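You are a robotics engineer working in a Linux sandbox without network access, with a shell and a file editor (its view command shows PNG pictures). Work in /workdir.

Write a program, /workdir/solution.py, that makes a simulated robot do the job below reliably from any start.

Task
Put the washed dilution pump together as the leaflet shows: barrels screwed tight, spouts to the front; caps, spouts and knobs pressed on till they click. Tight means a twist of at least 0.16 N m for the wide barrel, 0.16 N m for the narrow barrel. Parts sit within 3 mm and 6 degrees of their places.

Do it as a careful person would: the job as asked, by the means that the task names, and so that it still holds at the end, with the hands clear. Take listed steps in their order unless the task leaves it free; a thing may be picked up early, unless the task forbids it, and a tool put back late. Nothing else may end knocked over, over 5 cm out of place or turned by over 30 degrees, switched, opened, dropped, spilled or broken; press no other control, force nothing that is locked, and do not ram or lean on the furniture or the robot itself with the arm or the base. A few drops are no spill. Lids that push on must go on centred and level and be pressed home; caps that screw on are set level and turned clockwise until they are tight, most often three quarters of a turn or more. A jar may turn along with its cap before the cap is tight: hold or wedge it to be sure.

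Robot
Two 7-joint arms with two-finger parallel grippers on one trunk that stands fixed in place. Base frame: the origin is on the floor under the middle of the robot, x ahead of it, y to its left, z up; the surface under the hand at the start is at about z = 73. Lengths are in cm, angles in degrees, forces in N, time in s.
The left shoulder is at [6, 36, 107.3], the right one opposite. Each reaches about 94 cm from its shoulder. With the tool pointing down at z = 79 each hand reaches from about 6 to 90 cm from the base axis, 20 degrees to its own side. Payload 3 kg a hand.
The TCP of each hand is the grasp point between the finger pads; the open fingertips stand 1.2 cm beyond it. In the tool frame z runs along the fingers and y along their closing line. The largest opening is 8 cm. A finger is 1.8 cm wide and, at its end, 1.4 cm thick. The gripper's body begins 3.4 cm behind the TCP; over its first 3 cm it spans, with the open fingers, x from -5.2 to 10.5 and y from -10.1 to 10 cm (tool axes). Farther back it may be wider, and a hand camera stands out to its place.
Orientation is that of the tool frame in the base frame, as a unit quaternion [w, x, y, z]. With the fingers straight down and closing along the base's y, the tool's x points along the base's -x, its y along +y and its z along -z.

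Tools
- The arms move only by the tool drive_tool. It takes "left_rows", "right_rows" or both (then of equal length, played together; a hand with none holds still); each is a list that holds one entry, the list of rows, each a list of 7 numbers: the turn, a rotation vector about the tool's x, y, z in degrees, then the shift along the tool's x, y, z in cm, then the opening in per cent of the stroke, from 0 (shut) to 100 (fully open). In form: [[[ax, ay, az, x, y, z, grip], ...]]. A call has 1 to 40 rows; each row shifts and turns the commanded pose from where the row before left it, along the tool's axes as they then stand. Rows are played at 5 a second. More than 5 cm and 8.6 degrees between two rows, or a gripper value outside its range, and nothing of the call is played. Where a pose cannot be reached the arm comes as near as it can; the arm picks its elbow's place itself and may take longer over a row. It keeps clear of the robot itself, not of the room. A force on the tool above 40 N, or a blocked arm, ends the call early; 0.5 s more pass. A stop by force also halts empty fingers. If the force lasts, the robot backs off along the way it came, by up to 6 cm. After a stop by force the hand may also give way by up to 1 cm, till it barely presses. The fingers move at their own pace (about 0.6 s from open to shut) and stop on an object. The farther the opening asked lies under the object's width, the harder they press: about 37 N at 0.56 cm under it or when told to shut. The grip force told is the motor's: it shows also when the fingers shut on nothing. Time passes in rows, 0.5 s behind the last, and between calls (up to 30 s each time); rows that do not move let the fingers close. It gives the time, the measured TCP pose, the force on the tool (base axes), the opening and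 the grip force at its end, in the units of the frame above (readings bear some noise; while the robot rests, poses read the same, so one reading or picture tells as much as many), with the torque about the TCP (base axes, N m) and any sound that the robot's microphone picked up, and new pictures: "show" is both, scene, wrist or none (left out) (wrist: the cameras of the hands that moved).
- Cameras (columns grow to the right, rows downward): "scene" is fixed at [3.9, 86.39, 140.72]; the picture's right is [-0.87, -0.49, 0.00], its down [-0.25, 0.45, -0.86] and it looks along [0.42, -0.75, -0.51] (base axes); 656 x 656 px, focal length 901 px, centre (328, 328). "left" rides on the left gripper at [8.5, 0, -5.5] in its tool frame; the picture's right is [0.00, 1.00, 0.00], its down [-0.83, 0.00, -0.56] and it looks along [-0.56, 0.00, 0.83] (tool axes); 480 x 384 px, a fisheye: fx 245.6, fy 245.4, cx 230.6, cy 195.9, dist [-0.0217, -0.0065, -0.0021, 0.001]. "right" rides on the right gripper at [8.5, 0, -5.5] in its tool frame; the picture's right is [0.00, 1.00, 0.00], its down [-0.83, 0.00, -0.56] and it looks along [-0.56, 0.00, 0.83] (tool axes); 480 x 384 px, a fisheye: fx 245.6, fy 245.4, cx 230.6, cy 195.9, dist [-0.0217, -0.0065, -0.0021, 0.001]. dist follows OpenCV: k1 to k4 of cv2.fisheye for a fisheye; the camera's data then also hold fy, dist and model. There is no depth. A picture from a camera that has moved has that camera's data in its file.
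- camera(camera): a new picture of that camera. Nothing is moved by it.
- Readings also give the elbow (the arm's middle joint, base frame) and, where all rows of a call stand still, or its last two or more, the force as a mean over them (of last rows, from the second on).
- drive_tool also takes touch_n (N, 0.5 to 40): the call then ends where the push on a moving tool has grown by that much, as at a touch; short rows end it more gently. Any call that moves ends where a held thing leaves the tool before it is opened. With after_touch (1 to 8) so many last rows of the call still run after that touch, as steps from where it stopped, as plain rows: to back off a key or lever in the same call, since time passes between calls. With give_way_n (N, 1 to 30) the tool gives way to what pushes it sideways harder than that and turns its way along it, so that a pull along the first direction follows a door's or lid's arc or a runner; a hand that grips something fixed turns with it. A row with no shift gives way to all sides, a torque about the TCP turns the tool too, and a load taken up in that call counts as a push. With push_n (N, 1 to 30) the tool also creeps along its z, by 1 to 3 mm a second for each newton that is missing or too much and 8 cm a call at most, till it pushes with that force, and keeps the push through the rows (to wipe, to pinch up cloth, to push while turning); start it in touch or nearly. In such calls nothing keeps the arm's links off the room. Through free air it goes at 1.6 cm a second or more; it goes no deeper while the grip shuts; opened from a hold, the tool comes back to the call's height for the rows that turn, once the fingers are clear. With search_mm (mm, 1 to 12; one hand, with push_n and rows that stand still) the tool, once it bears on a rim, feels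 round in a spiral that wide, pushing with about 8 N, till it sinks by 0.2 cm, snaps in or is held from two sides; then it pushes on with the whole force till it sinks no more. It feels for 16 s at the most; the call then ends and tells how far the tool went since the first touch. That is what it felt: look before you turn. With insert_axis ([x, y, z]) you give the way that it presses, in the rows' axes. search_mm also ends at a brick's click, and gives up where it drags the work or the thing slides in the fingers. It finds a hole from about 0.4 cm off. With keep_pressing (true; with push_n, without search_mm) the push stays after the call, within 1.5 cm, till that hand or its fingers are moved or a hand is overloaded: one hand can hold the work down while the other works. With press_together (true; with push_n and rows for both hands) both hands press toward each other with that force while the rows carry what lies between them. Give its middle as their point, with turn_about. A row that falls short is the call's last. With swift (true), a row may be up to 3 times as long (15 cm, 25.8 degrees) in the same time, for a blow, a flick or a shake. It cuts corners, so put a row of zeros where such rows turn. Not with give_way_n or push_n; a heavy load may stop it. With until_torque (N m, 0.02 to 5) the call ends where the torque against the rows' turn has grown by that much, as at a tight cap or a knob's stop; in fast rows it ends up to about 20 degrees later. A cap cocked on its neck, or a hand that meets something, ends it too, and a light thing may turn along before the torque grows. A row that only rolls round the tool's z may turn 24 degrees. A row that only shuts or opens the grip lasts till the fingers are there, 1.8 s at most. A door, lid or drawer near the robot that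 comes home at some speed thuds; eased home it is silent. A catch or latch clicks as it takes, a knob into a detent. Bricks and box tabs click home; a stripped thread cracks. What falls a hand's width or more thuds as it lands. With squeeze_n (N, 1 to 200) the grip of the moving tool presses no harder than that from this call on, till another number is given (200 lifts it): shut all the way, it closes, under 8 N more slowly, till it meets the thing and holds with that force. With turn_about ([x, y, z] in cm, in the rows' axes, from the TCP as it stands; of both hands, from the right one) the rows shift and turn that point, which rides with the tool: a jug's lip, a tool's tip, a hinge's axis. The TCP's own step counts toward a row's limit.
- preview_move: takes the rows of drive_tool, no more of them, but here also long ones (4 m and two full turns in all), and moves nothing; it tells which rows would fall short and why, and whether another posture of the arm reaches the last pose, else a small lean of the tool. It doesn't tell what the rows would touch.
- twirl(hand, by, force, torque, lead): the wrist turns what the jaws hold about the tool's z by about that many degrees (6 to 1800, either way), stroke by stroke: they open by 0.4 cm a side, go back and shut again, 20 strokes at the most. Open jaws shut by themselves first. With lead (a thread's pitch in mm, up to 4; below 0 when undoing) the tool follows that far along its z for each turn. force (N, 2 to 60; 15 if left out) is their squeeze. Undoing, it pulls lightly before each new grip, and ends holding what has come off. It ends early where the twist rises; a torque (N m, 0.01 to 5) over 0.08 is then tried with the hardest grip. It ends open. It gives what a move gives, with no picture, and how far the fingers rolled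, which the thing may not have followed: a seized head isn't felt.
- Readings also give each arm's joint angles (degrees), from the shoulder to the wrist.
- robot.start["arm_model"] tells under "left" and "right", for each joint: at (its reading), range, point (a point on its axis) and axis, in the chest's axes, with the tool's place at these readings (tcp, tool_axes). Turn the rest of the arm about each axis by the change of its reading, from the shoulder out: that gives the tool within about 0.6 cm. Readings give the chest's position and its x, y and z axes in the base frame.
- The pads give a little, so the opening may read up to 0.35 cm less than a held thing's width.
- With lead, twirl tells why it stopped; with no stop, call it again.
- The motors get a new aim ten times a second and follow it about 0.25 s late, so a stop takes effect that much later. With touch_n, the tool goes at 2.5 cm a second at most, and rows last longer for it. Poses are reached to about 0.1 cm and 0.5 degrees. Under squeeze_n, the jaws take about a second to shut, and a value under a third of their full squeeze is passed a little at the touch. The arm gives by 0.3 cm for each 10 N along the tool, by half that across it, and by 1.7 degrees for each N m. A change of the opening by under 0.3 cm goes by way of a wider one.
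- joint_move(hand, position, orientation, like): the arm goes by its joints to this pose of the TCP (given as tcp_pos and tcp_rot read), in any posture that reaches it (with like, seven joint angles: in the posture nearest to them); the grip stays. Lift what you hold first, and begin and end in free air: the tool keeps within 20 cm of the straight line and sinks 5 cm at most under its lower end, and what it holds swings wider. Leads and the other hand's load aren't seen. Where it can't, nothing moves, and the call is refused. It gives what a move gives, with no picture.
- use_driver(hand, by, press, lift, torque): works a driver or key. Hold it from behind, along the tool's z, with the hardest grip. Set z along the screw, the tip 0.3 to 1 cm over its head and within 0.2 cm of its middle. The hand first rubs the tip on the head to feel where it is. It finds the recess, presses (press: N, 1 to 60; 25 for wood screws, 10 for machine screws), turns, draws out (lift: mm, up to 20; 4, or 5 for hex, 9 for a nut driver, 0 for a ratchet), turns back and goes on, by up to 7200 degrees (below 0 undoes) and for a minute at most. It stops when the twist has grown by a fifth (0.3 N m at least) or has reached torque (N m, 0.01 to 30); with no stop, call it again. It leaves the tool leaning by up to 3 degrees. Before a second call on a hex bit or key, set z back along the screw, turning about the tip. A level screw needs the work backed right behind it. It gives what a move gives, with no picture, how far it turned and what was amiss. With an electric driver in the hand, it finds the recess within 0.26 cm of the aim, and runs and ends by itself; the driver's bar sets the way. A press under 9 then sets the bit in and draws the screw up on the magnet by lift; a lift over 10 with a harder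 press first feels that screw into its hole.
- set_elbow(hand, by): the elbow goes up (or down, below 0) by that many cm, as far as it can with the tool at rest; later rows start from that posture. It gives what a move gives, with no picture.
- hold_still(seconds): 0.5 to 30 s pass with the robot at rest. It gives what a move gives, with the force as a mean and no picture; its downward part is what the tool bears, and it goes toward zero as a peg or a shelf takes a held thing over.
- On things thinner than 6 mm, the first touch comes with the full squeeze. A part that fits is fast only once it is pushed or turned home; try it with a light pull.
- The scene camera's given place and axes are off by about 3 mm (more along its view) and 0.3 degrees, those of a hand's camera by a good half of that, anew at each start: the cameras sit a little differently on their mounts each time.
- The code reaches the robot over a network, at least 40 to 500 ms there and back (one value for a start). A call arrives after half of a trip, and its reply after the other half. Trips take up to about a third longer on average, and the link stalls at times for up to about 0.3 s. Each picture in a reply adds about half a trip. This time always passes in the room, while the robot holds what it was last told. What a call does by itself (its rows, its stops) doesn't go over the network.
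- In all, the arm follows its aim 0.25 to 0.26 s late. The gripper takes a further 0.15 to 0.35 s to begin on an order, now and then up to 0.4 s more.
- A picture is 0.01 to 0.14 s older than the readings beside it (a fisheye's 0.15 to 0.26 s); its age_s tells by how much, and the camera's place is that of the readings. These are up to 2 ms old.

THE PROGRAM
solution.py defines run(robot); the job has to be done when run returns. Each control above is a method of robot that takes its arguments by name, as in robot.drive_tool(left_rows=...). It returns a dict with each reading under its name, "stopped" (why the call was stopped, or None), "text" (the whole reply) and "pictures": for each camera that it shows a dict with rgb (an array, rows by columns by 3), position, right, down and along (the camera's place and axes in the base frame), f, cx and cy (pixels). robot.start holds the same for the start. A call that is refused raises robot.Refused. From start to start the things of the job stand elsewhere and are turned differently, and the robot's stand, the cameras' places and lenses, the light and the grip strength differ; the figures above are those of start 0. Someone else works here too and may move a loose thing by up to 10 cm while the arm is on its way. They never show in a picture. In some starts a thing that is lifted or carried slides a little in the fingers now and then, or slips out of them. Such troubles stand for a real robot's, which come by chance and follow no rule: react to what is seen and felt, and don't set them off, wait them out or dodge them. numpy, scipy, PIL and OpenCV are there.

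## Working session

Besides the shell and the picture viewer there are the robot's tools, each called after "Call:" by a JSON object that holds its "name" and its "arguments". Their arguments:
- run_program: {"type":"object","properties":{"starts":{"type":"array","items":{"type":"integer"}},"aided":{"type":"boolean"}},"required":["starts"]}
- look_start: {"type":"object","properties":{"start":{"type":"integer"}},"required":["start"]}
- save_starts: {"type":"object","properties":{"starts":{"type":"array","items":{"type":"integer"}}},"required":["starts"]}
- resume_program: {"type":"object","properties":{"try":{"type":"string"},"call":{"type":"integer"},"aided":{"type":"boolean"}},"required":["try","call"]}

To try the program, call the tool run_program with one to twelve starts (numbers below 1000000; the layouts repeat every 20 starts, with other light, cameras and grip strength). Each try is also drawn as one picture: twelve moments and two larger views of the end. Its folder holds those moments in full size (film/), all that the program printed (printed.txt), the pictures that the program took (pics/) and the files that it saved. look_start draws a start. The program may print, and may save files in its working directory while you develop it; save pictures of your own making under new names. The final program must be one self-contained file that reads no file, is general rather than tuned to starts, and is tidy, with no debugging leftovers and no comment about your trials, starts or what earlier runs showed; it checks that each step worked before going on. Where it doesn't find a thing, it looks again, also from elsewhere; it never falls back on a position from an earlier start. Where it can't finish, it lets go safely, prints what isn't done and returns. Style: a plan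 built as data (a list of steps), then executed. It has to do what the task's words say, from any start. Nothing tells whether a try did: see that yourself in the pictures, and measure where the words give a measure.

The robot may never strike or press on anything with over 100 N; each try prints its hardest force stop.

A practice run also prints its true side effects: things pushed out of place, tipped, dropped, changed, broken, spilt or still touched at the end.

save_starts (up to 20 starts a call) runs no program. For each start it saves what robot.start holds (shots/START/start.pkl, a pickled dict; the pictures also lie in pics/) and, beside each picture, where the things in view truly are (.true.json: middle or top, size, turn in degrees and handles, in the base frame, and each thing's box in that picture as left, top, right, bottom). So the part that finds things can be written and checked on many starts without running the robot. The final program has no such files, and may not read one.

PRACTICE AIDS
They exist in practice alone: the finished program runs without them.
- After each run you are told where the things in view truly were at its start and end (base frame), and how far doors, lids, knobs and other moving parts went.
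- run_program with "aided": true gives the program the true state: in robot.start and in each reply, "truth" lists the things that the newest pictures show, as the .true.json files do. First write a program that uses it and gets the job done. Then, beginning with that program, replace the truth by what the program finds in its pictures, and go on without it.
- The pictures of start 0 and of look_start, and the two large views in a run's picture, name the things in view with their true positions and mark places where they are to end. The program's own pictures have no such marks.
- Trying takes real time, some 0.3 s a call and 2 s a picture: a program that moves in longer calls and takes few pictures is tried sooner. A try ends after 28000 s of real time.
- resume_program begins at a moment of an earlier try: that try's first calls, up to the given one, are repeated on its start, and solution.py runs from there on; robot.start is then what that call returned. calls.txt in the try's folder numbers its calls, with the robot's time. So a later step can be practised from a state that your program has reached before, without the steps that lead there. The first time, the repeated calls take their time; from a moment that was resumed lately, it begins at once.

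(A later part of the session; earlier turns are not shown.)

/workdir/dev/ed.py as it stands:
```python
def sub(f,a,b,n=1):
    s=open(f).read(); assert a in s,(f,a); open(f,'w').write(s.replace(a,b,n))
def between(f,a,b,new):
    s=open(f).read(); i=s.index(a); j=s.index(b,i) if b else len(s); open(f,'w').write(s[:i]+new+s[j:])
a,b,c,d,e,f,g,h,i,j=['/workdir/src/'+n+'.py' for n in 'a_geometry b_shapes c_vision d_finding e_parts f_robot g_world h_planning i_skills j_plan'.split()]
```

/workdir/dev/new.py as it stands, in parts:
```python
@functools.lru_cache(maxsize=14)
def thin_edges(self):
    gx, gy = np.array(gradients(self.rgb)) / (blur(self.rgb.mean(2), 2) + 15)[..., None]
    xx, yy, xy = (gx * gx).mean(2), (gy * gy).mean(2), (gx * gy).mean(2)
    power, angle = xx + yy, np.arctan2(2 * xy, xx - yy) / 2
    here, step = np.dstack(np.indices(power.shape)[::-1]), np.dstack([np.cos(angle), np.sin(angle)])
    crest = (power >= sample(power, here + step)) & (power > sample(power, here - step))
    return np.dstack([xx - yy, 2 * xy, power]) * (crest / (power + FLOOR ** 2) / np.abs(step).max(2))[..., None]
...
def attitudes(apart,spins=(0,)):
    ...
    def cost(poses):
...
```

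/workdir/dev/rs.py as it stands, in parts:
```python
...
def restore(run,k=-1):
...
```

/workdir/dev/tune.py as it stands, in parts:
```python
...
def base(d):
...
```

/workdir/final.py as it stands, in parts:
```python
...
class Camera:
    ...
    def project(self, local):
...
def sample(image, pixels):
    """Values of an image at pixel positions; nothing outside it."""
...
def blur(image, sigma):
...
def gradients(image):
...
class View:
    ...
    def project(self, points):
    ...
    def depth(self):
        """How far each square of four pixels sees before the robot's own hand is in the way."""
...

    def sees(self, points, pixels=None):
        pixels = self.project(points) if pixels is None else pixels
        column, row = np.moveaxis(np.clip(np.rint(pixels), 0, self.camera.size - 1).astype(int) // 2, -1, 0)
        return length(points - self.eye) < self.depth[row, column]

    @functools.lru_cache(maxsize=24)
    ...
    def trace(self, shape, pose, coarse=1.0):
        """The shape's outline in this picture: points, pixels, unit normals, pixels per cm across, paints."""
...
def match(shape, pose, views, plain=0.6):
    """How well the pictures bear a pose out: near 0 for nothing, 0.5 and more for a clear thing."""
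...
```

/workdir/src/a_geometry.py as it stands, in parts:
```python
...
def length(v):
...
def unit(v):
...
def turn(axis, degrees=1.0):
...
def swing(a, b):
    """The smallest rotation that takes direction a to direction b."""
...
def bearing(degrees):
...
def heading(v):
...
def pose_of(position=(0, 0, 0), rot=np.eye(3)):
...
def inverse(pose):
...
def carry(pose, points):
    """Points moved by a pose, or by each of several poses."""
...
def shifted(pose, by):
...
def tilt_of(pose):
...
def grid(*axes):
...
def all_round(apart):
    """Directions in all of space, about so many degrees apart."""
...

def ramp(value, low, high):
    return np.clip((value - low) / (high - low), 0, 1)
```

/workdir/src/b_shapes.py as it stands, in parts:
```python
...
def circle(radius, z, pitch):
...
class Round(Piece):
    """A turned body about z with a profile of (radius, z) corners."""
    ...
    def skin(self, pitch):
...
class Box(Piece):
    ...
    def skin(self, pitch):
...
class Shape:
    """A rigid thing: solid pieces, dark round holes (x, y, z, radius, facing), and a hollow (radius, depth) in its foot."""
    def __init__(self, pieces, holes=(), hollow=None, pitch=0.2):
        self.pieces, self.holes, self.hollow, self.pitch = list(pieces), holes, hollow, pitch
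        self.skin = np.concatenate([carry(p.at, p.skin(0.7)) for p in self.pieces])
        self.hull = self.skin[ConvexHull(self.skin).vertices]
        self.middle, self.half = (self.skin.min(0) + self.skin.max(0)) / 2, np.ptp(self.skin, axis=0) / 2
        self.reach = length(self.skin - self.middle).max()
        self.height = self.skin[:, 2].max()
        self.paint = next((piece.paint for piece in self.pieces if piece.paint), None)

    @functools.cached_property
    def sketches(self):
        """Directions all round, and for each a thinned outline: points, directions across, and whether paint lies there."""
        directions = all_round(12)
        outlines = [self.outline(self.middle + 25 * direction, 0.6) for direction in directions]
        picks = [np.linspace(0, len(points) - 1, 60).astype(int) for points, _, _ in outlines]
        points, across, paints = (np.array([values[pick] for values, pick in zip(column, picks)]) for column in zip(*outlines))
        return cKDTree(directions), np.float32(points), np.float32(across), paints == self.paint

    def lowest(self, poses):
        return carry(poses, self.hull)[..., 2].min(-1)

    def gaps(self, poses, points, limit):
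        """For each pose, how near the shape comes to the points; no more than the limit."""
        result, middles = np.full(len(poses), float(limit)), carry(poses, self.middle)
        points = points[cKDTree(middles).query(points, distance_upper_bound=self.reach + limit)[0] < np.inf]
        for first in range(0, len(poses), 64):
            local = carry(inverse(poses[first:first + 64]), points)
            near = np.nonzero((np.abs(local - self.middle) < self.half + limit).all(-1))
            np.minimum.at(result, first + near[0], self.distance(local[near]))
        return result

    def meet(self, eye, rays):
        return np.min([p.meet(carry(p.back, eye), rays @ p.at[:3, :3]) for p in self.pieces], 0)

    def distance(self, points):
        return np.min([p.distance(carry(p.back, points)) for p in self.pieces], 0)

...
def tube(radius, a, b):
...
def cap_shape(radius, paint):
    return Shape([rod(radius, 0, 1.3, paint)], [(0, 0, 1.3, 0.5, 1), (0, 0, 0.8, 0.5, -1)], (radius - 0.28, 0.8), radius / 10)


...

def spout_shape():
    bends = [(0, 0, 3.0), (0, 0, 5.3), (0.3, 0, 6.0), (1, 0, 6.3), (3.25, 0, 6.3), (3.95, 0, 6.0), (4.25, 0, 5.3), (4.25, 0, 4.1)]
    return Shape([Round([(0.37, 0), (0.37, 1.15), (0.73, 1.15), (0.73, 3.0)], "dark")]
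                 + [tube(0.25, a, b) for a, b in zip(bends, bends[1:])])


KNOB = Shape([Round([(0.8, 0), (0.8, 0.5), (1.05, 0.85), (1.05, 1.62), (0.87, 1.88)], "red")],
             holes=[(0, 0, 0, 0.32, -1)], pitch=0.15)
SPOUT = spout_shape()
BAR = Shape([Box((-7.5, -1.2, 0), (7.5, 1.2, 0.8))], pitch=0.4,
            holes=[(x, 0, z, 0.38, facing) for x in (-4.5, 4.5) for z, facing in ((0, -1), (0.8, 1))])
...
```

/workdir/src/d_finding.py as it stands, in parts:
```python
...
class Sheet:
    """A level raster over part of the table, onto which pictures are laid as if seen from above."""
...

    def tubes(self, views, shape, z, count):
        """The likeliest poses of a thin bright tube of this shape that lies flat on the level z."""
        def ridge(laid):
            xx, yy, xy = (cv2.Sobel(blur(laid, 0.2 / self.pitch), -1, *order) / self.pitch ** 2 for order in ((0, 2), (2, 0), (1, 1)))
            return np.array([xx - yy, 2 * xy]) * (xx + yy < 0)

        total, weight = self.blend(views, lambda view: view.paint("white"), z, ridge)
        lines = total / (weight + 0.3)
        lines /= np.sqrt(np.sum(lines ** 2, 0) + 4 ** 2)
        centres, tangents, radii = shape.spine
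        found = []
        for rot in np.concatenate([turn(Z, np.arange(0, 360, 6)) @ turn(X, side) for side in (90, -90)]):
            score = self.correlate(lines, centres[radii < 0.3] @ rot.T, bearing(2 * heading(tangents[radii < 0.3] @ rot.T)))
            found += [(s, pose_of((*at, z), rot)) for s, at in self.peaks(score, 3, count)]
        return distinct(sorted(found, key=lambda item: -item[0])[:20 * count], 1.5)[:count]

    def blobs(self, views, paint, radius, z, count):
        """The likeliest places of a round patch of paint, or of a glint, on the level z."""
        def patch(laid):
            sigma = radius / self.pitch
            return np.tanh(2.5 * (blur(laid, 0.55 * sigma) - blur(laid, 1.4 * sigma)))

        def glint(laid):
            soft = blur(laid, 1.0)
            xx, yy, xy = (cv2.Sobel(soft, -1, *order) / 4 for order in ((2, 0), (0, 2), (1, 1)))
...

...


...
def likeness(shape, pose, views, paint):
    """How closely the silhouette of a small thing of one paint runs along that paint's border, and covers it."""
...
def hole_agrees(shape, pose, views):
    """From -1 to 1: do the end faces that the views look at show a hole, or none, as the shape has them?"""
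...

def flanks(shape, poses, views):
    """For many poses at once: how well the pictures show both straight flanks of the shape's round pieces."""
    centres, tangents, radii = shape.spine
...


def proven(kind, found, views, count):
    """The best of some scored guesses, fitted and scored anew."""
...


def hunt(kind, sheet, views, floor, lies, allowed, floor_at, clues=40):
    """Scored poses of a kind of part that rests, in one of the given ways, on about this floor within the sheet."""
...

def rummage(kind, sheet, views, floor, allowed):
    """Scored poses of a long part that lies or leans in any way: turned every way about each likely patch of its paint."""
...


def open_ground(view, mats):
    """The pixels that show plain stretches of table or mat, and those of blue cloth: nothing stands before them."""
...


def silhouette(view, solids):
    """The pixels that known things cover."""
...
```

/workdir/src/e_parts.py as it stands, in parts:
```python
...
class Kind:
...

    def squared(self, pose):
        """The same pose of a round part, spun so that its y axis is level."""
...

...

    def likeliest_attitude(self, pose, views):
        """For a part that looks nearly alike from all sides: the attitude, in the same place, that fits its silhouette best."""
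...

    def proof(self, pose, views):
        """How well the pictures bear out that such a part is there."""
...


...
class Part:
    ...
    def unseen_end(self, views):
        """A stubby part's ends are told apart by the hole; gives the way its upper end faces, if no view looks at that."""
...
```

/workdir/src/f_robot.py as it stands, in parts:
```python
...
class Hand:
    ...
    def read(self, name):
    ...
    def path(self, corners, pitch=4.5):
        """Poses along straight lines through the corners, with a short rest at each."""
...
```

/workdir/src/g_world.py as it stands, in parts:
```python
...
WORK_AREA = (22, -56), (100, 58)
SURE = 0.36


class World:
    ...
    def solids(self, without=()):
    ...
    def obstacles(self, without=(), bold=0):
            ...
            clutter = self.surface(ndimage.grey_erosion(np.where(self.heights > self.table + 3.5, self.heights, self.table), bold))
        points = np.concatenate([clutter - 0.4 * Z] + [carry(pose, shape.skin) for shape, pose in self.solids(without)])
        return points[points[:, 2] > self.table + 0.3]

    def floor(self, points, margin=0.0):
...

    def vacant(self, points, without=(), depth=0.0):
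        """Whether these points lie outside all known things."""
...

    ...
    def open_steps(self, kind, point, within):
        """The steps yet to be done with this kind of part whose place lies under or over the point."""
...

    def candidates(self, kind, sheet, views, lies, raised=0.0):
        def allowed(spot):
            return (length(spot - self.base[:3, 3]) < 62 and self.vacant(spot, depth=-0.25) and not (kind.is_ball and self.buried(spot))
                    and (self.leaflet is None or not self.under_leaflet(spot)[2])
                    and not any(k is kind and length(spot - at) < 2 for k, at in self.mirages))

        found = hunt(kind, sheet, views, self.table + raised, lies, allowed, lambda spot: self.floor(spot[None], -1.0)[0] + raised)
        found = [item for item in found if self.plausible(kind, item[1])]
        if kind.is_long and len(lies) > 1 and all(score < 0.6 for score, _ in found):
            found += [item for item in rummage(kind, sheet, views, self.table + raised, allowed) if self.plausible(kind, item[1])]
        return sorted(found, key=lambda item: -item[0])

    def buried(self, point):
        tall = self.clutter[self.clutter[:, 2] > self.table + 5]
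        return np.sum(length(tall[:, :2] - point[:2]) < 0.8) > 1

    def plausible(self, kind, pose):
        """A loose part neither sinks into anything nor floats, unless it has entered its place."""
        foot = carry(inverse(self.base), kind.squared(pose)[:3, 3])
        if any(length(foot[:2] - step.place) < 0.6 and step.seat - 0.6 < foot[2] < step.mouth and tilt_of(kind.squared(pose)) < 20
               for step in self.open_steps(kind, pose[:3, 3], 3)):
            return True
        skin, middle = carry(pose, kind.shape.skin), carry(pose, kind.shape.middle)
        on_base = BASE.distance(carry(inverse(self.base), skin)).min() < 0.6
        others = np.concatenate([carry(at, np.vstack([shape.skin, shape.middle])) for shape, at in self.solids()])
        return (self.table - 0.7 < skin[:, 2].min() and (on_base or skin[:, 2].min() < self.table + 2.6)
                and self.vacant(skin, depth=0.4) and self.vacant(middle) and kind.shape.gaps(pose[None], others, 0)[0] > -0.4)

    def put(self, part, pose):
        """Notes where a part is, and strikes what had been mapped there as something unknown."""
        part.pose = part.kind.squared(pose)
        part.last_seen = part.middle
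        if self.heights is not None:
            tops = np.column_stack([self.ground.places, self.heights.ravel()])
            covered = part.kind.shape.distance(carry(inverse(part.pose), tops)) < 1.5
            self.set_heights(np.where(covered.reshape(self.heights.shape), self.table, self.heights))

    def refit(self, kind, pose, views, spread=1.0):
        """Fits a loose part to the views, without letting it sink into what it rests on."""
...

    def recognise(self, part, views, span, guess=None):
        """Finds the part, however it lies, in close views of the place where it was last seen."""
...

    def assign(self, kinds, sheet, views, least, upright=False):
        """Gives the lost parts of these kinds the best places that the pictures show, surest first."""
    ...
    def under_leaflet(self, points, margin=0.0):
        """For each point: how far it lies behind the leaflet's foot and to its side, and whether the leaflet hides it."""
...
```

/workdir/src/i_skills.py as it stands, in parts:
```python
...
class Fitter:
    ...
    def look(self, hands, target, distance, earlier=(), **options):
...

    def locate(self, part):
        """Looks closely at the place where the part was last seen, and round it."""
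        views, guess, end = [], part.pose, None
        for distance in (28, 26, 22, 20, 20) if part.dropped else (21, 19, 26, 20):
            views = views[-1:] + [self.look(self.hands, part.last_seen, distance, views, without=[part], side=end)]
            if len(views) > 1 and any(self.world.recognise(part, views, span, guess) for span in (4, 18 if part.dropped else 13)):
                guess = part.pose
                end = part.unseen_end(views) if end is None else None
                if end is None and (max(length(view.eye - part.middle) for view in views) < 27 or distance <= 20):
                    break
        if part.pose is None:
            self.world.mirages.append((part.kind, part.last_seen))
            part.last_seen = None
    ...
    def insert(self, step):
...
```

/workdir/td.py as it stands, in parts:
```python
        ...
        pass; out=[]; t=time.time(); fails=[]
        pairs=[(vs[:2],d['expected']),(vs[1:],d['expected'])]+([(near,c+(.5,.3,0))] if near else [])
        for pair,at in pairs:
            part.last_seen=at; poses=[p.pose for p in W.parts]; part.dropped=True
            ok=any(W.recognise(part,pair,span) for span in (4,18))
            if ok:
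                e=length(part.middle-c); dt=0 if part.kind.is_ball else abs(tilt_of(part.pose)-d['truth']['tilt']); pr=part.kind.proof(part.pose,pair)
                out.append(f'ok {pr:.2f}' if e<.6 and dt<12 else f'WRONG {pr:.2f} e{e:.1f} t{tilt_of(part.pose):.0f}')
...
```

```bash
cd /workdir; cp -r src /tmp/src_bak5; cat > /tmp/e1.py <<'EOF'
exec(open('/workdir/dev/ed.py').read())
sub(a,'''def ramp(''','''def any_turn(apart, spins=(0,)):
    """Rotations that point z all round, each with these spins about it."""
    return (swing(Z, all_round(apart))[:, None] @ turn(Z, spins)).reshape(-1, 3, 3)


def all_yaws(rots, apart):
    return (turn(Z, np.arange(0, 360, apart))[:, None] @ np.array(rots)).reshape(-1, 3, 3)


def spread(rots, points):
    """The poses that are turned in each of these ways and have each of these points at the origin."""
    return (pose_of(rot=rots)[:, None] @ pose_of(-np.array(points, float))).reshape(-1, 4, 4)


def ramp(''')
sub(b,'''        self.reach = length(''','''        self.corners = self.hull[np.unique((all_round(25) @ self.hull.T).argmax(1))]
        self.reach = length(''')
sub(c,'''    @functools.lru_cache(maxsize=14)
    def edges(self):
        """Doubled-angle direction and strength, from 0 to 1, of the edge at each pixel."""
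        gx, gy = np.array(gradients(self.rgb)) / (blur(self.rgb.mean(2), 2) + 15)[..., None]
        xx, yy, xy = (gx * gx).mean(2), (gy * gy).mean(2), (gx * gy).mean(2)
        return np.dstack([xx - yy, 2 * xy, xx + yy]) / (xx + yy + 0.035 ** 2)[..., None]
''','''    def contrast(self):
        """Doubled-angle direction and power of the change of colour at each pixel."""
        gx, gy = np.array(gradients(self.rgb)) / (blur(self.rgb.mean(2), 2) + 15)[..., None]
        xx, yy, xy = (gx * gx).mean(2), (gy * gy).mean(2), (gx * gy).mean(2)
        return np.dstack([xx - yy, 2 * xy, xx + yy])

    @functools.lru_cache(maxsize=14)
    def edges(self):
        """Doubled-angle direction and strength, from 0 to 1, of the edge at each pixel."""
        contrast = self.contrast()
        return contrast / (contrast[..., 2:] + 0.035 ** 2)

    def thin_edges(self, paint):
        """Edges one pixel wide: their doubled-angle direction, and their direction up the paint's slope."""
        contrast = self.contrast()
        power, step = contrast[..., 2], bearing(heading(contrast) / 2)[..., :2]
        here = np.dstack(np.indices(power.shape)[::-1])
        crest = (power >= sample(power, here + step)) & (power > sample(power, here - step))
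        edges = contrast * (crest / (power + 0.025 ** 2) / np.abs(step).max(2))[..., None]
        slope = np.dstack(gradients(blur(self.paint(paint), 1.0)))
        return np.dstack([edges[..., :2], slope * (edges[..., 2] / np.hypot(length(slope), 0.015))[..., None]])
''')
sub(c,'''        pixels = self.project(points) if pixels is None else pixels
        column, row = np.moveaxis(np.clip(np.rint(pixels), 0, self.camera.size - 1).astype(int) // 2, -1, 0)
        return length(points - self.eye) < self.depth[row, column]
''','''        return length(points - self.eye) < self.depth_at(self.project(points) if pixels is None else pixels)
''')
sub(c,'''    def sees(self''','''    def depth_at(self, pixels):
        column, row = np.moveaxis(np.clip(np.rint(pixels), 0, self.camera.size - 1).astype(int) // 2, -1, 0)
        return self.depth[row, column]

    def sees(self''')
between(d,'''    def tubes(self''','''    def blobs(self''','')
between(d,'def flanks(','def proven(','')
between(d,'def rummage(','def open_ground(','''class Sighting:
    """Tries many poses of one shape at once against those edges of some views that known things don't account for."""
    ROUNDS = (2.5, 400, 16), (2.5, 200, 16), (1.7, 120, 24), (1.7, 60, 24), (1.0, 30, 40), (1.0, 15, 40)   # blur, poses, tries

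    def __init__(self, kind, views, known, screens):
        self.kind, self.views, self.fields = kind, views, {}
        for view in views:
            explained = silhouette(view, screens)
            for shape, pose in known:
                points, pixels, *_ = view.trace(shape, pose, 0.25)
                for pixel in np.rint(pixels[view.sees(points, pixels)]).astype(int).tolist():
                    cv2.circle(explained, pixel, 2, 1.0, -1)
            edges = np.float32(view.thin_edges(kind.shape.paint or "white") * (1 - 0.7 * explained)[..., None])
            for sigma in {sigma for sigma, _, _ in self.ROUNDS}:
                pairs = 2.5 * sigma * blur(edges, sigma).reshape(*edges.shape[:2], 2, 2)
                self.fields[view, sigma] = (pairs / np.maximum(length(pairs), 1)[..., None]).reshape(edges.shape)

    def score(self, poses, sigma=1.0):
        """From -1 to 1: how well the edges bear out each pose. Edges of each direction count about alike."""
        shape = self.kind.shape
        directions, points, across, painted = shape.sketches
        total = count = np.zeros(len(poses))
        for view in self.views:
            local = inverse(view.pose) @ poses
            nearest = directions.query(unit(inverse(local)[:, :3, 3] - shape.middle))[1]
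            rots, origins = np.float32(np.swapaxes(local[:, :3, :3], 1, 2)), np.float32(local[:, None, :3, 3])
            spots, out = points[nearest] @ rots + origins, across[nearest] @ rots
            far, pixels = length(spots), view.camera.project(spots)
            nx, ny = (out[..., k] - out[..., 2] * spots[..., k] / (far + spots[..., 2]) for k in (0, 1))
            cosine, sine = nx * nx - ny * ny, 2 * nx * ny
            a, b, c, d = np.moveaxis(sample(self.fields[view, sigma], pixels), -1, 0)
            agree = np.where(painted[nearest] & (shape is not SPOUT), c * nx + d * ny, a * cosine + b * sine)
            weight = 1 / np.maximum(1 + 1.5 * sum(part * part.mean(1, keepdims=True) for part in (cosine, sine)), 0.45)
            weight *= (far < view.depth_at(pixels)) / weight.sum(1, keepdims=True)
            total, count = total + np.sum(agree * weight, 1), count + np.maximum(weight.sum(1), 0.7)
        return total / count

    def climb(self, poses, cost):
        """Lets many rough poses climb onto the edges, dropping the poorer ones on the way. Gives the best first."""
        def worth(poses):
            return np.concatenate([self.score(some, sigma) - cost(some) for some in np.array_split(poses, len(poses) // 2000 + 1)])

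        shape, random = self.kind.shape, np.random.default_rng(0)
        tags = shape.middle + shape.reach * np.array([0 * Z, Z] + [X] * (self.kind.spins != ROUND))
        for sigma, count, tries in self.ROUNDS:
            poses = poses[np.argsort(-worth(poses))[:8 * count]]
            unlike = np.unique(np.rint(carry(poses, tags).reshape(len(poses), -1) / 0.6), axis=0, return_index=True)[1]
            poses = poses[np.sort(unlike)[:count]]
            size = 0.12 * sigma * random.random((len(poses), tries, 1)) * (np.arange(tries) > 0)[:, None]
            pivots = shape.skin[random.integers(len(shape.skin), size=size.shape[:2])]
            rots = turn(size * random.normal(size=pivots.shape) * 60 / max(shape.half.max(), 1))
            trials = poses[:, None] @ pose_of(pivots + size * random.normal(size=pivots.shape), rots) @ pose_of(-pivots)
            scores = worth(trials.reshape(-1, 4, 4)).reshape(len(poses), tries)
            poses = trials[np.arange(len(poses)), scores.argmax(1)]
        return poses[np.argsort(-scores.max(1))]


''')
between(e,'''    @functools.cached_property
    def any_attitude''','''    def squared''','''    @functools.cached_property
    def clues(self):
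        """Patches by which it is spotted however it lies: their paint, their radius, and its poses about each."""
        paint, radius, height = self.mark
        if self.shape is SPOUT:
            return [(paint, radius, spread(any_turn(14, range(0, 360, 18)), [height * Z])),
                    ("white", 0.3, spread(all_yaws(turn(self.lies), 10), [(0, 0, 4), *SPOUT_BENDS[1:5], (2.1, 0, 6.3), *SPOUT_BENDS[5:7]]))]
        if self.shape is BAR:
            rots = [turn(Y, pitch) @ turn(X, roll) for roll in (0, 30, 55, 90, -55, -30) for pitch in (0, 9, -9)]
            return [(paint, radius, spread(all_yaws(rots, 4), [(4.5, 0, height)])),
                    (paint, 0.9, spread(all_yaws(rots[::3], 5), grid(np.arange(0.6, 7, 1.2), [0], [0.4])))]
        poses = spread(any_turn(7 if self.is_long else 18), [height * Z])
        if radius > 1.1:
            offsets = grid(*[0.6 * np.arange(-4, 5)] * 2, [0])
            rots = np.concatenate([self.attitudes(lie)[::1 if lie[1] > 30 else 3] for lie in (0 * Z, *self.lies)])
            aside = pose_of(offsets[length(offsets) < radius + 0.3])[:, None] @ spread(rots, [height * Z])
            poses = np.concatenate([poses, aside.reshape(-1, 4, 4)])
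        return [(paint, radius, poses)]

''')
sub(b,'''def spout_shape():
    bends = [(0, 0, 3.0), (0, 0, 5.3), (0.3, 0, 6.0), (1, 0, 6.3), (3.25, 0, 6.3), (3.95, 0, 6.0), (4.25, 0, 5.3), (4.25, 0, 4.1)]
    return Shape([Round([(0.37, 0), (0.37, 1.15), (0.73, 1.15), (0.73, 3.0)], "dark")]
                 + [tube(0.25, a, b) for a, b in zip(bends, bends[1:])])


''','')
sub(b,'''SPOUT = spout_shape()
''','''SPOUT_BENDS = [(0, 0, 3.0), (0, 0, 5.3), (0.3, 0, 6.0), (1, 0, 6.3), (3.25, 0, 6.3), (3.95, 0, 6.0), (4.25, 0, 5.3), (4.25, 0, 4.1)]
SPOUT = Shape([Round([(0.37, 0), (0.37, 1.15), (0.73, 1.15), (0.73, 3.0)], "dark")]
              + [tube(0.25, a, b) for a, b in zip(SPOUT_BENDS, SPOUT_BENDS[1:])])
''')
sub(b,'''[(0, 0, 1.3, 0.5, 1), (0, 0, 0.8, 0.5, -1)], (radius - 0.28, 0.8)''','''[(0, 0, 1.3, 0.5, 1), (0, 0, 0.9, 0.5, -1)], (radius - 0.25, 0.9)''')
EOF
python3 /tmp/e1.py; cat > /tmp/q1.py <<'EOF'
# glance scores on normal recognitions
import sys; sys.path.insert(0,'/workdir')
from dev.rs import *
cv2.setNumThreads(1)
out={}
for run in sorted(glob.glob('/workdir/runs/01[78]_start*')):
    run=os.path.basename(run)
    try: F,W,P,S,V,states,R=restore(run,0)
    except Exception as e: continue
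    for r in R:
        if r[0]!='recognise' or r[5] is None: continue
        k=next(s.kind for s in PLAN if s.kind.name==r[1]); vs=V(r[2]); st=[s for s in states if s['shot']<=r[2][-1][0]][-1]
        mid=carry(r[5],k.shape.middle)
        T=[t for t in S[r[2][-1][0]].get('truth') or [] if t['name']==NAMES.get(k.name,k.name)]
        if not T or min(length(t['centre']-mid) for t in T)>.5: continue
        known=[(BASE,st['base'])]+[(s.kind.shape,p[0]) for s,p in zip(PLAN,st['parts']) if p[0] is not None and not (s.kind is k and (length(carry(p[0],k.shape.middle)-mid)<3))]+W.mats
        t=time.time(); g=Sighting(k,vs,known,[(LEAFLET,W.leaflet)] if W.leaflet is not None else [])
        out.setdefault(k.name,[]).append((g.score(r[5][None])[0],k.proof(r[5],vs),time.time()-t))
for k,v in out.items():
    v=np.array(v); print(f'{k:16}',len(v),np.percentile(v[:,0],(0,10,50,90)),np.percentile(v[:,1],(0,10,50,90)),v[:,2].mean())
EOF
OMP_NUM_THREADS=1 python3 /tmp/q1.py
```

```text
large ball       17 [0.67 0.68 0.76 0.86] [0.79 0.82 0.99 1.04] 0.50382539805244
small ball       18 [0.34 0.38 0.54 0.69] [0.49 0.52 0.66 0.95] 0.49536094400617814
blue cage        23 [0.44 0.52 0.62 0.69] [0.66 0.73 0.76 0.78] 0.5098484288091245
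orange cage      34 [0.5  0.52 0.57 0.71] [0.56 0.6  0.65 0.82] 0.5105181792203117
wide barrel      15 [0.42 0.46 0.58 0.63] [0.54 0.57 0.66 0.71] 0.5204424540201823
narrow barrel    19 [0.48 0.51 0.58 0.61] [0.61 0.63 0.66 0.68] 0.513009598380641
wide plunger     14 [0.45 0.47 0.51 0.54] [0.61 0.63 0.69 0.74] 0.5316693271909442
narrow plunger   14 [0.42 0.43 0.46 0.53] [0.5  0.51 0.54 0.59] 0.5332544871738979
blue cap         15 [0.7  0.73 0.79 0.83] [0.87 0.88 0.91 0.93] 0.513001807530721
orange cap       24 [0.48 0.54 0.65 0.75] [0.63 0.64 0.77 0.88] 0.5020267069339752
spout            43 [0.14 0.19 0.42 0.54] [0.38 0.43 0.55 0.66] 0.5019768559655478
handle bar       7 [0.62 0.65 0.68 0.7 ] [0.7  0.75 0.79 0.81] 0.5427608830588204
knob             60 [0.25 0.45 0.59 0.68] [0.43 0.71 0.79 0.84] 0.49037193059921264
```

```bash
cd /workdir; sed -e "s/^        out.setdefault.*/        sc=g.score(r[5][None])[0]\n        if sc<.42: print(run,k.name,r[2],mid,round(tilt_of(r[5])),round(sc,2),round(k.proof(r[5],vs),2)); ims.append(draw(vs[-1],[(k.shape,r[5])],250))/" -e 's/^out={}/out={}; ims=[]/' -e "s/^        k=next(s.kind for s in PLAN if s.kind.name==r\[1\]);/        if r[1] not in ('spout','knob'): continue\n&/" /tmp/q1.py > /tmp/q2.py; cat >> /tmp/q2.py <<'EOF'
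ims=(ims+[ims[0]*0]*6)[:min(24,-(-len(ims)//6)*6)]
cv2.imwrite('/workdir/v/a.png',np.vstack([np.hstack(ims[i:i+6]) for i in range(0,len(ims),6)]))
EOF
OMP_NUM_THREADS=1 python3 /tmp/q2.py
```

```text
017_start14 spout [(83, 'right'), (84, 'right')] [ 76.78 -11.04  77.55] 1 0.34 0.49
017_start7 spout [(70, 'right'), (71, 'right')] [ 82.3  -15.21  77.31] 2 0.39 0.52
017_start7 spout [(72, 'right'), (73, 'right')] [ 82.44 -15.18  77.34] 4 0.4 0.59
017_start7 spout [(75, 'right'), (76, 'right')] [ 85.17 -22.29  74.84] 97 0.21 0.43
017_start7 spout [(76, 'right'), (77, 'right')] [ 85.14 -22.23  74.61] 96 0.19 0.43
017_start7 spout [(79, 'right'), (80, 'right')] [ 85.51 -22.23  74.59] 94 0.2 0.43
017_start7 spout [(82, 'right'), (83, 'right')] [ 85.55 -22.24  74.47] 90 0.18 0.39
017_start7 spout [(85, 'right'), (86, 'right')] [ 85.53 -22.25  74.5 ] 90 0.19 0.39
017_start7 spout [(88, 'right'), (89, 'right')] [ 85.53 -22.27  74.49] 90 0.18 0.38
017_start7 spout [(90, 'right'), (91, 'right')] [ 85.31 -22.76  74.55] 94 0.14 0.38
017_start7 spout [(93, 'right'), (94, 'right')] [ 85.55 -22.26  74.55] 94 0.2 0.45
017_start7 spout [(98, 'right'), (99, 'right')] [ 85.56 -22.25  74.56] 94 0.19 0.45
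017_start8 spout [(90, 'left'), (91, 'left')] [60.23 26.4  76.94] 5 0.27 0.48
017_start8 spout [(95, 'right'), (96, 'right')] [77.41 -9.94 77.15] 7 0.42 0.53
017_start8 spout [(101, 'right'), (102, 'right')] [ 77.43 -10.08  77.4 ] 3 0.39 0.55
017_start8 spout [(117, 'right'), (118, 'right')] [ 77.42 -10.07  77.42] 3 0.4 0.54
017_start9 spout [(65, 'left'), (66, 'left')] [59.95 26.2  77.16] 4 0.36 0.57
018_start0 knob [(112, 'right'), (113, 'right')] [ 62.54 -10.57  73.98] 2 0.25 0.43
018_start1 spout [(70, 'left'), (71, 'left')] [78.03 -8.33 77.13] 5 0.37 0.5
018_start10 spout [(70, 'left'), (71, 'left')] [ 77.36 -10.26  77.13] 4 0.27 0.43
018_start7 spout [(77, 'left'), (78, 'left')] [65.01 21.26 77.17] 3 0.33 0.49
018_start7 spout [(82, 'right'), (83, 'right')] [ 82.31 -15.2   77.38] 3 0.31 0.48
018_start9 spout [(71, 'left'), (72, 'left')] [77.1  -9.52 77.16] 4 0.31 0.53
```

View /workdir/v/a.png

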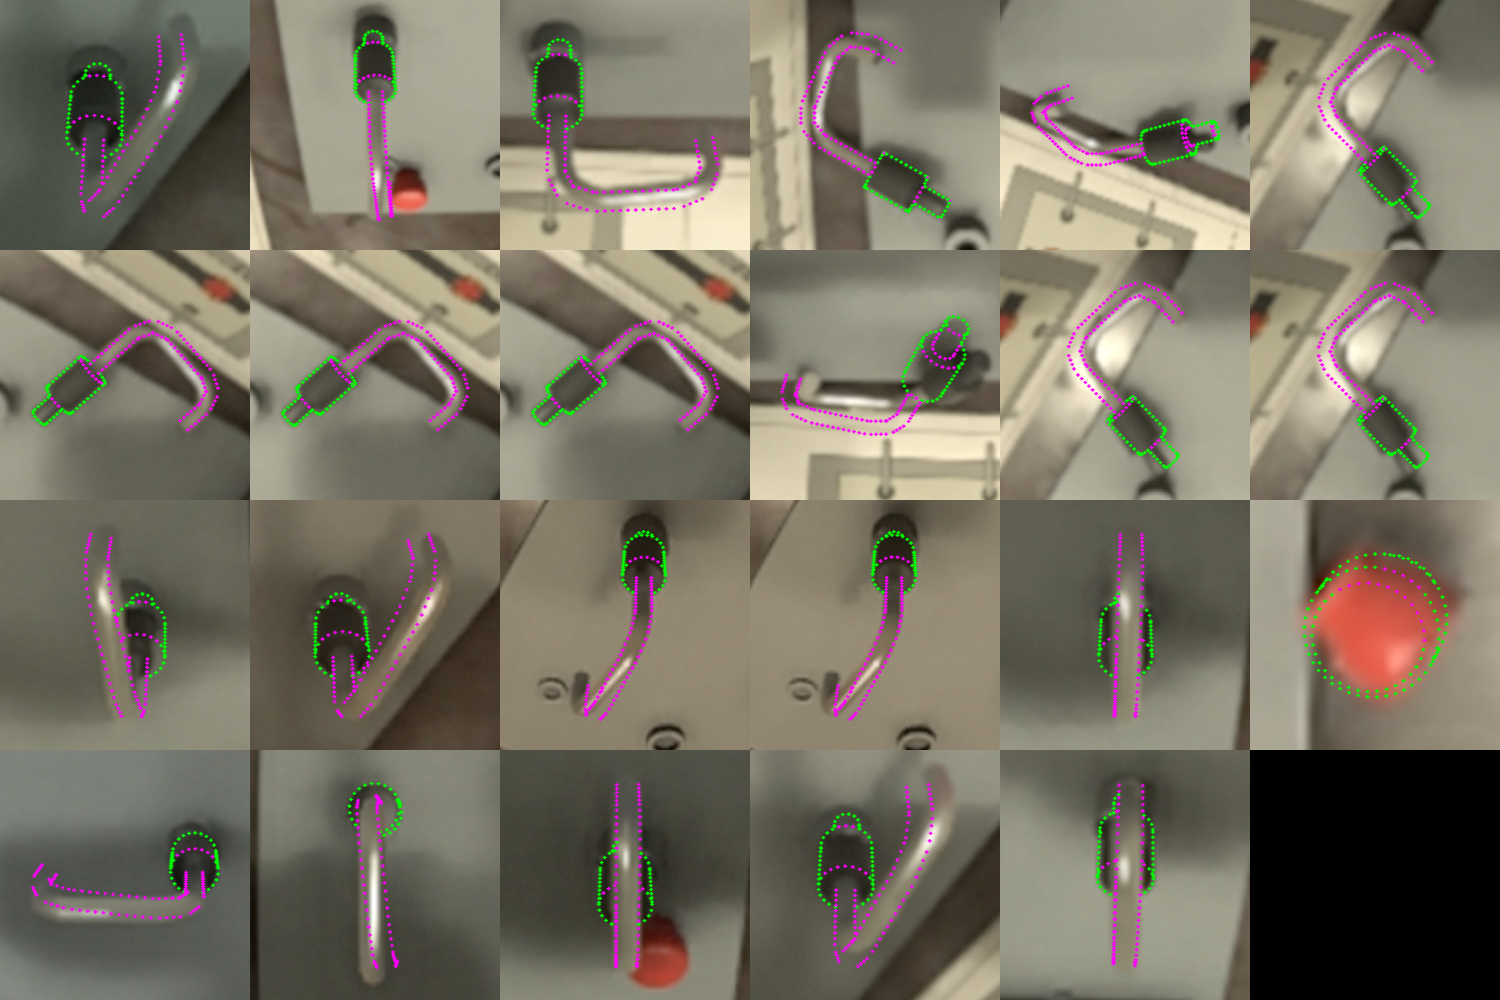

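```bash
cd /workdir; cat > /tmp/e2.py <<'EOF'
exec(open('/workdir/dev/ed.py').read())
sub(g,'SURE = 0.36\n','CLEAR, FAINT = 0.44, 0.32       # how well pictures bear out a part that is taken on sight, and one that is looked at again\n')
between(g,'    def candidates(','    def buried(','''    def candidates(self, kind, sheet, views, lies, raised=0.0):
        def allowed(spot):
            return self.may_lie(kind, spot, -0.25) and not (kind.is_ball and self.buried(spot))

        found = hunt(kind, sheet, views, self.table + raised, lies, allowed, lambda spot: self.floor(spot[None], -1.0)[0] + raised)
        return sorted((item for item in found if self.plausible(kind, item[1])), key=lambda item: -item[0])

    def may_lie(self, kind, spot, depth):
        return (length(spot - self.base[:3, 3]) < 62 and self.vacant(spot, depth)
                and (self.leaflet is None or not self.under_leaflet(spot)[2])
                and not any(k is kind and length(spot - at) < 2 for k, at in self.mirages))

    def support(self, points):
        """The highest level on which a thing at these points could rest."""
        over_base = (np.abs(carry(inverse(self.base), points)[:, :2]) < (6.5, 10)).all(1)
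        cells = ((points[:, :2] - self.ground.low) / self.ground.pitch).astype(int).clip(0, np.array(self.heights.shape) - 1)
        return np.max([self.floor(points, 1), self.table + 5 * over_base, self.heights[tuple(cells.T)].clip(None, self.table + 2.5)], 0)

    def unrest(self, shape, poses):
        """A cost for poses that sink into the floor or float over it."""
        corners = carry(poses, shape.corners)
        gap = (corners[..., 2] - self.floor(corners, -0.3)).min(-1)
        return 0.3 * (-gap - 0.1).clip(0) + 0.06 * ramp(gap, 0.2, 0.5)

    def rummage(self, kind, sheet, views):
        """Rough poses of a part that lies or leans in any way: turned every way about each likely patch."""
        found = [np.zeros((0, 4, 4))]
        for paint, radius, poses in kind.clues:
            heights = -kind.shape.lowest(poses)
            for z in self.table + np.arange(heights.min(), 12, 0.6):
                spots = np.array([(*place, z) for _, place in sheet.blobs(views, paint, radius, z, 150)]).reshape(-1, 3)
                resting = ((z - heights > self.floor(spots, -1)[:, None] - 0.45)
                           & (z - heights < self.support(spots)[:, None] + 1.2) & (heights < 5))
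                likely = (shifted(poses[which], spot) for spot, which in zip(spots, resting) if which.any() and self.may_lie(kind, spot, 0.2))
                found += itertools.islice(likely, np.clip(20000 // len(poses), 8, 60))
        return np.concatenate(found)

''')
sub(g,'def vacant(self, points, without=(), depth=0.0):','def vacant(self, points, depth=0.0):')
sub(g,'in self.solids(without)\n                   if length(points[0]','in self.solids()\n                   if length(points[0]')
between(g,'    def recognise(','    def assign(','''    def sheet_round(self, part, span):
        extent = span + max(0.0, part.kind.shape.reach - 2.5)
        return Sheet(part.last_seen - extent, part.last_seen + extent, 0.125 if extent < 7 else 0.25)

    def likeliest(self, found, centre):
        return max(found, key=lambda item: item[0] - 0.004 * length(item[1][:2, 3] - centre[:2]), default=(0, None))

    def recognise(self, part, views, span, guess=None):
        """Finds the part, however it lies, in close views of the place where it was last seen. Gives how clearly it shows."""
        part.pose, kind = None, part.kind
        guesses = [self.base @ step.home for step in self.open_steps(kind, part.last_seen, 1.5)] + [guess] * (guess is not None)
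        if kind.is_ball:
            return self.recognise_ball(part, views, span, guesses)
        sighting = Sighting(kind, views, self.solids() + self.mats, [(LEAFLET, self.leaflet)] * (self.leaflet is not None))
        unrest, found = functools.partial(self.unrest, kind.shape), []
        for extent in (0, 5, span):
            if extent:
                guesses = sighting.climb(self.rummage(kind, self.sheet_round(part, extent), views), unrest)[:8]
            else:
                guesses += [pose for _, pose in self.candidates(kind, self.sheet_round(part, 4), views, [0 * Z])[:3]]
            for pose in (self.refit(kind, pose, views, 0.6 if extent else 1.0) for pose in guesses):
                if self.plausible(kind, pose):
                    found.append((max(sighting.score(pose[None])[0] - unrest(pose), kind.proof(pose, views) - 0.2), pose))
            score, pose = self.likeliest(found, part.last_seen)
            if score > CLEAR + 0.1 * part.dropped:
                break
        if score < FAINT:
            return 0.0
        self.put(part, self.likeliest_attitude(sighting, pose) if kind.shape.reach < 3.5 else pose)
        return score

    def likeliest_attitude(self, sighting, pose):
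        """For a small part that looks nearly alike from all sides: the attitude, in about the same place, that fits best."""
        kind, shape, views = sighting.kind, sighting.kind.shape, sighting.views
        rots = np.concatenate([any_turn(18)] + [kind.attitudes(lie) for lie in (0 * Z, *kind.lies)])
        guesses = shifted(spread(rots, [shape.middle]), carry(pose, shape.middle))
        guesses = [pose, shifted(spread(pose[None, :3, :3] @ turn(Y, 180), [shape.middle])[0], carry(pose, shape.middle)),
                   *sighting.climb(guesses, functools.partial(self.unrest, shape))]
        poses = np.array([self.refit(kind, guess, views, 0.5) for guess in guesses])
        scores = sighting.score(poses) - self.unrest(shape, poses) + [
            likeness(shape, pose, views, shape.paint) + (0.1 * hole_agrees(shape, pose, views) if shape.hollow is None else 3 * match(shape, pose, views))
            for pose in poses]
        return poses[scores.argmax()]

    def recognise_ball(self, part, views, span, guesses):
        """The balls look much alike; where the other one is found instead, the two change roles."""
        centre, twins = part.last_seen, [p for p in self.parts if p.kind.is_ball and (p is part or not p.fitted)]
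        found = [(pose, part) for pose in guesses]
        for extent in (4, span):
            near_base = extent > 4 and BASE.distance(carry(inverse(self.base), centre[None]))[0] < extent
            for ball, raised in itertools.product(twins, (0.0, 5.0)[:1 + int(near_base)]):
                found += [(pose, ball) for _, pose in self.candidates(ball.kind, self.sheet_round(part, extent), views, [0 * Z], raised)[:4]]
            fitted = [(self.refit(ball.kind, pose, views), ball) for pose, ball in found]
            score, pose, *ball = self.likeliest([(ball.kind.proof(pose, views), pose, ball) for pose, ball in fitted
                                                 if self.plausible(ball.kind, pose)], centre)
            if score > 0.36:
                if ball[0] is not part and ball[0].pose is not None:
                    part.last_seen = ball[0].last_seen
                self.put(ball[0], pose)
                if ball[0] is part:
                    return score
                found = []
        return 0.0

''')
between(e,'    def likeliest_attitude(','    def proof(','')
sub(d,'''        shape, random = self''','''        if not len(poses):
            return poses
        shape, random = self''')
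between(i,'    def locate(','        if part.pose is None:','''    def locate(self, part):
        """Looks closely at the place where the part was last seen, and round it, till it shows clearly or twice alike."""
        views, guess, end, before = [], part.pose, None, None
        for distance in (28, 26, 22, 20, 20) if part.dropped else (21, 19, 26, 20):
            views = views[-2:] + [self.look(self.hands, part.last_seen, distance, views, without=[part], side=end)]
            score = len(views) > 1 and self.world.recognise(part, views, 18 if part.dropped else 13, guess)
            if score:
                sure = score > CLEAR or before is not None and length(part.middle - before) < 0.5
                guess, before, end = part.pose, part.middle, part.unseen_end(views) if end is None else None
                if sure and end is None and (max(length(view.eye - part.middle) for view in views[-2:]) < 27 or distance <= 20):
                    break
''')
EOF
python3 /tmp/e2.py; python3 - <<'EOF'
exec(open('/workdir/dev/ed.py').read())
f='/workdir/td.py'
sub(f,"ok=any(W.recognise(part,pair,span) for span in (4,18))","ok=W.recognise(part,pair,18)")
sub(f,"pr=part.kind.proof(part.pose,pair)","pr=ok\n                if part.kind is BAR_KIND: dt=min(dt,abs(180-tilt_of(part.pose)-d['truth']['tilt']))")
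sub(f,"[(vs[:2],d['expected']),(vs[1:],d['expected'])]","[(vs[:2],d['expected']),(vs,d['expected'])]")
EOF
export OMP_NUM_THREADS=1; (timeout 570 python3 td.py all 102 105 > /tmp/o1.txt 2>&1 &  timeout 570 python3 td.py all 106 109 > /tmp/o2.txt 2>&1; wait); cat /tmp/o1.txt /tmp/o2.txt
```

```text
102 0 wide barrel T 0 d3 z78.0 NO | NO | NO 15s
102 1 narrow barrel T 93 d10 z75.5 ok 0.67 | ok 0.62 | ok 0.56 8s
102 2 spout T 90 d14 z73.5 ok 0.54 | ok 0.51 | ok 0.51 76s
102 3 spout T 90 d3 z74.0 ok 0.57 | ok 0.55 44s
102 4 narrow plunger T 79 d6 z75.0 ok 0.41 | ok 0.45 | ok 0.43 27s
102 5 handle bar T 40 d2 z74.9 WRONG 0.37 e1.1 t59 | NO 39s
102 6 blue cap T 10 d4 z74.9 ok 0.74 | ok 0.70 | ok 0.77 6s
102 7 blue cage T 128 d6 z74.4 ok 0.54 | ok 0.54 | ok 0.59 16s
102 8 orange cage T 68 d3 z74.0 ok 0.48 | ok 0.52 | ok 0.59 12s
102 9 knob T 0 d2 z74.7 ok 0.62 | ok 0.67 5s
102 10 knob T 180 d5 z78.9 ok 0.53 | ok 0.54 8s
102 11 small ball T 42 d12 z74.4 ok 0.49 | ok 0.51 | ok 0.89 7s
105 0 wide barrel T 18 d1 z77.9 ok 0.56 | ok 0.52 7s
105 1 narrow barrel T 0 d1 z78.0 ok 0.67 | ok 0.64 1s
105 2 spout T 17 d1 z77.2 ok 0.53 | ok 0.50 39s
105 3 spout T 90 d3 z74.3 ok 0.51 | ok 0.48 48s
105 4 wide plunger T 0 d1 z77.7 ok 0.61 | ok 0.60 3s
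105 5 narrow plunger T 0 d0 z78.5 ok 0.52 | ok 0.52 19s
105 6 handle bar T 45 d3 z74.9 ok 0.63 | ok 0.62 16s
105 7 blue cap T 155 d6 z74.8 WRONG 0.36 e0.5 t38 | ok 0.41 | ok 0.65 13s
105 8 orange cap T 168 d2 z74.8 ok 0.58 | ok 0.58 7s
105 9 blue cage T 0 d7 z74.3 ok 0.72 | ok 0.69 | ok 0.65 8s
105 10 orange cage T 68 d2 z74.8 ok 0.65 | ok 0.62 6s
105 11 knob T 180 d3 z73.9 ok 0.62 | ok 0.60 | ok 0.59 7s
105 12 knob T 0 d0 z74.7 ok 0.69 | ok 0.71 4s
105 13 large ball T 167 d7 z74.8 ok 0.91 | ok 0.90 | ok 0.93 6s
105 14 small ball T 12 d1 z74.4 ok 0.48 | ok 0.52 2s
106 0 wide barrel T 0 d3 z78.0 ok 0.56 | ok 0.57 2s
106 1 narrow barrel T 0 d0 z78.0 ok 0.55 | ok 0.57 3s
106 3 wide plunger T 5 d2 z78.6 WRONG 0.46 e1.7 t27 | ok 0.47 17s
106 4 narrow plunger T 0 d2 z78.5 WRONG 0.47 e1.6 t28 | ok 0.43 19s
106 5 handle bar T 0 d1 z75.2 ok 0.60 | ok 0.58 4s
106 6 blue cap T 170 d6 z74.1 ok 0.54 | ok 0.51 | ok 0.62 14s
106 7 orange cap T 0 d0 z73.6 ok 0.70 | ok 0.68 4s
106 8 blue cage T 0 d4 z75.1 ok 0.57 | ok 0.61 | ok 0.63 6s
106 9 orange cage T 68 d4 z74.8 ok 0.49 | ok 0.53 | ok 0.57 13s
106 10 knob T 0 d2 z73.9 ok 0.65 | ok 0.67 4s
106 11 knob T 83 d9 z74.0 ok 0.61 | ok 0.57 | ok 0.54 11s
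106 12 large ball T 7 d1 z74.7 ok 0.74 | ok 0.66 2s
106 13 small ball T 11 d2 z73.6 WRONG 0.52 e0.7 t0 | ok 0.81 2s
109 0 wide barrel T 13 d1 z77.8 ok 0.53 | ok 0.56 6s
109 1 narrow barrel T 0 d0 z78.0 ok 0.61 | ok 0.60 2s
109 2 spout T 93 d5 z74.0 ok 0.54 | ok 0.53 | ok 0.57 47s
109 3 spout T 90 d5 z78.5 ok 0.46 | ok 0.51 | ok 0.51 98s
109 4 wide plunger T 0 d6 z82.7 NO | NO | WRONG 0.32 e1.0 t15 34s
109 5 narrow plunger T 0 d0 z78.5 ok 0.53 | ok 0.51 22s
109 6 handle bar T 0 d1 z75.2 ok 0.58 | ok 0.58 5s
109 7 blue cap T 0 d0 z73.6 ok 0.80 | ok 0.84 5s
109 8 orange cap T 154 d6 z74.4 ok 0.63 | ok 0.58 | ok 0.62 10s
109 9 blue cage T 0 d4 z75.1 ok 0.68 | ok 0.70 | ok 0.71 6s
109 10 knob T 0 d0 z73.9 ok 0.69 | ok 0.68 4s
109 11 knob T 0 d2 z73.9 ok 0.70 | ok 0.65 4s
109 12 large ball T 3 d0 z74.7 ok 0.78 | ok 0.73 2s
109 13 small ball T 14 d1 z74.4 ok 0.48 | ok 0.59 2s
```

```bash
cd /workdir; export OMP_NUM_THREADS=1; (timeout 570 python3 td.py all 111 112 > /tmp/o1.txt 2>&1 &  timeout 570 python3 td.py all 114 119 > /tmp/o2.txt 2>&1; wait); cat /tmp/o1.txt /tmp/o2.txt | grep -E 'WRONG|NO|ok 0.[34]|rror'; cat /tmp/o1.txt /tmp/o2.txt | wc -l; ls v/fail*
```

```text
111 1 narrow barrel T 90 d10 z75.2 ok 0.50 | ok 0.52 | ok 0.46 23s
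111 2 spout T 4 d0 z77.2 ok 0.38 | ok 0.44 40s
111 3 spout T 23 d1 z77.0 ok 0.46 | ok 0.42 40s
111 4 wide plunger T 1 d5 z80.4 WRONG 0.35 e1.4 t21 | ok 0.50 | ok 0.58 30s
111 5 narrow plunger T 88 d8 z74.3 ok 0.46 | ok 0.45 | ok 0.46 30s
112 0 wide barrel T 0 d0 z78.0 ok 0.49 | ok 0.52 12s
112 2 spout T 82 d5 z74.4 ok 0.50 | ok 0.46 | ok 0.55 53s
112 5 narrow plunger T 0 d3 z78.5 ok 0.52 | ok 0.52 | ok 0.47 27s
112 6 handle bar T 90 d2 z74.2 ok 0.37 | ok 0.40 53s
112 7 blue cap T 18 d6 z79.5 NO | NO 7s
112 14 small ball T 7 d0 z74.4 ok 0.45 | ok 0.58 2s
114 3 spout T 65 d3 z74.7 NO | NO 40s
114 5 narrow plunger T 0 d0 z78.5 WRONG 0.46 e0.9 t15 | ok 0.47 20s
114 11 knob T 180 d21 z73.9 NO | NO | ok 0.56 9s
119 2 spout T 3 d0 z77.2 ok 0.40 | ok 0.46 42s
119 3 spout T 3 d0 z77.2 ok 0.51 | ok 0.48 38s
119 5 narrow plunger T 0 d4 z78.5 ok 0.49 | ok 0.49 | WRONG 0.45 e1.6 t29 28s
119 8 blue cage T 58 d5 z74.4 ok 0.49 | ok 0.51 | ok 0.55 13s
119 10 knob T 83 d27 z74.0 NO | NO | ok 0.57 10s
119 12 small ball T 44 d3 z74.4 ok 0.44 | ok 0.44 2s
54
v/fail_102_0_1.pkl
v/fail_102_0_2.pkl
v/fail_102_0_3.pkl
v/fail_102_5_1.pkl
v/fail_102_5_2.pkl
v/fail_105_7_1.pkl
v/fail_106_13_1.pkl
v/fail_106_3_1.pkl
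v/fail_106_4_1.pkl
v/fail_109_4_1.pkl
v/fail_109_4_2.pkl
v/fail_109_4_3.pkl
v/fail_111_4_1.pkl
v/fail_112_7_1.pkl
v/fail_112_7_2.pkl
v/fail_114_11_1.pkl
v/fail_114_11_2.pkl
v/fail_114_3_1.pkl
v/fail_114_3_2.pkl
v/fail_114_5_1.pkl
v/fail_119_10_1.pkl
v/fail_119_10_2.pkl
v/fail_119_5_3.pkl
```

```bash
cd /workdir; OMP_NUM_THREADS=1 python3 tf.py 102_0_3 102_5_1 105_7 106_13 106_3 106_4 109_4_3 111_4 112_7_2 114_3_2 114_5 119_5
```

```text
(no output)
```

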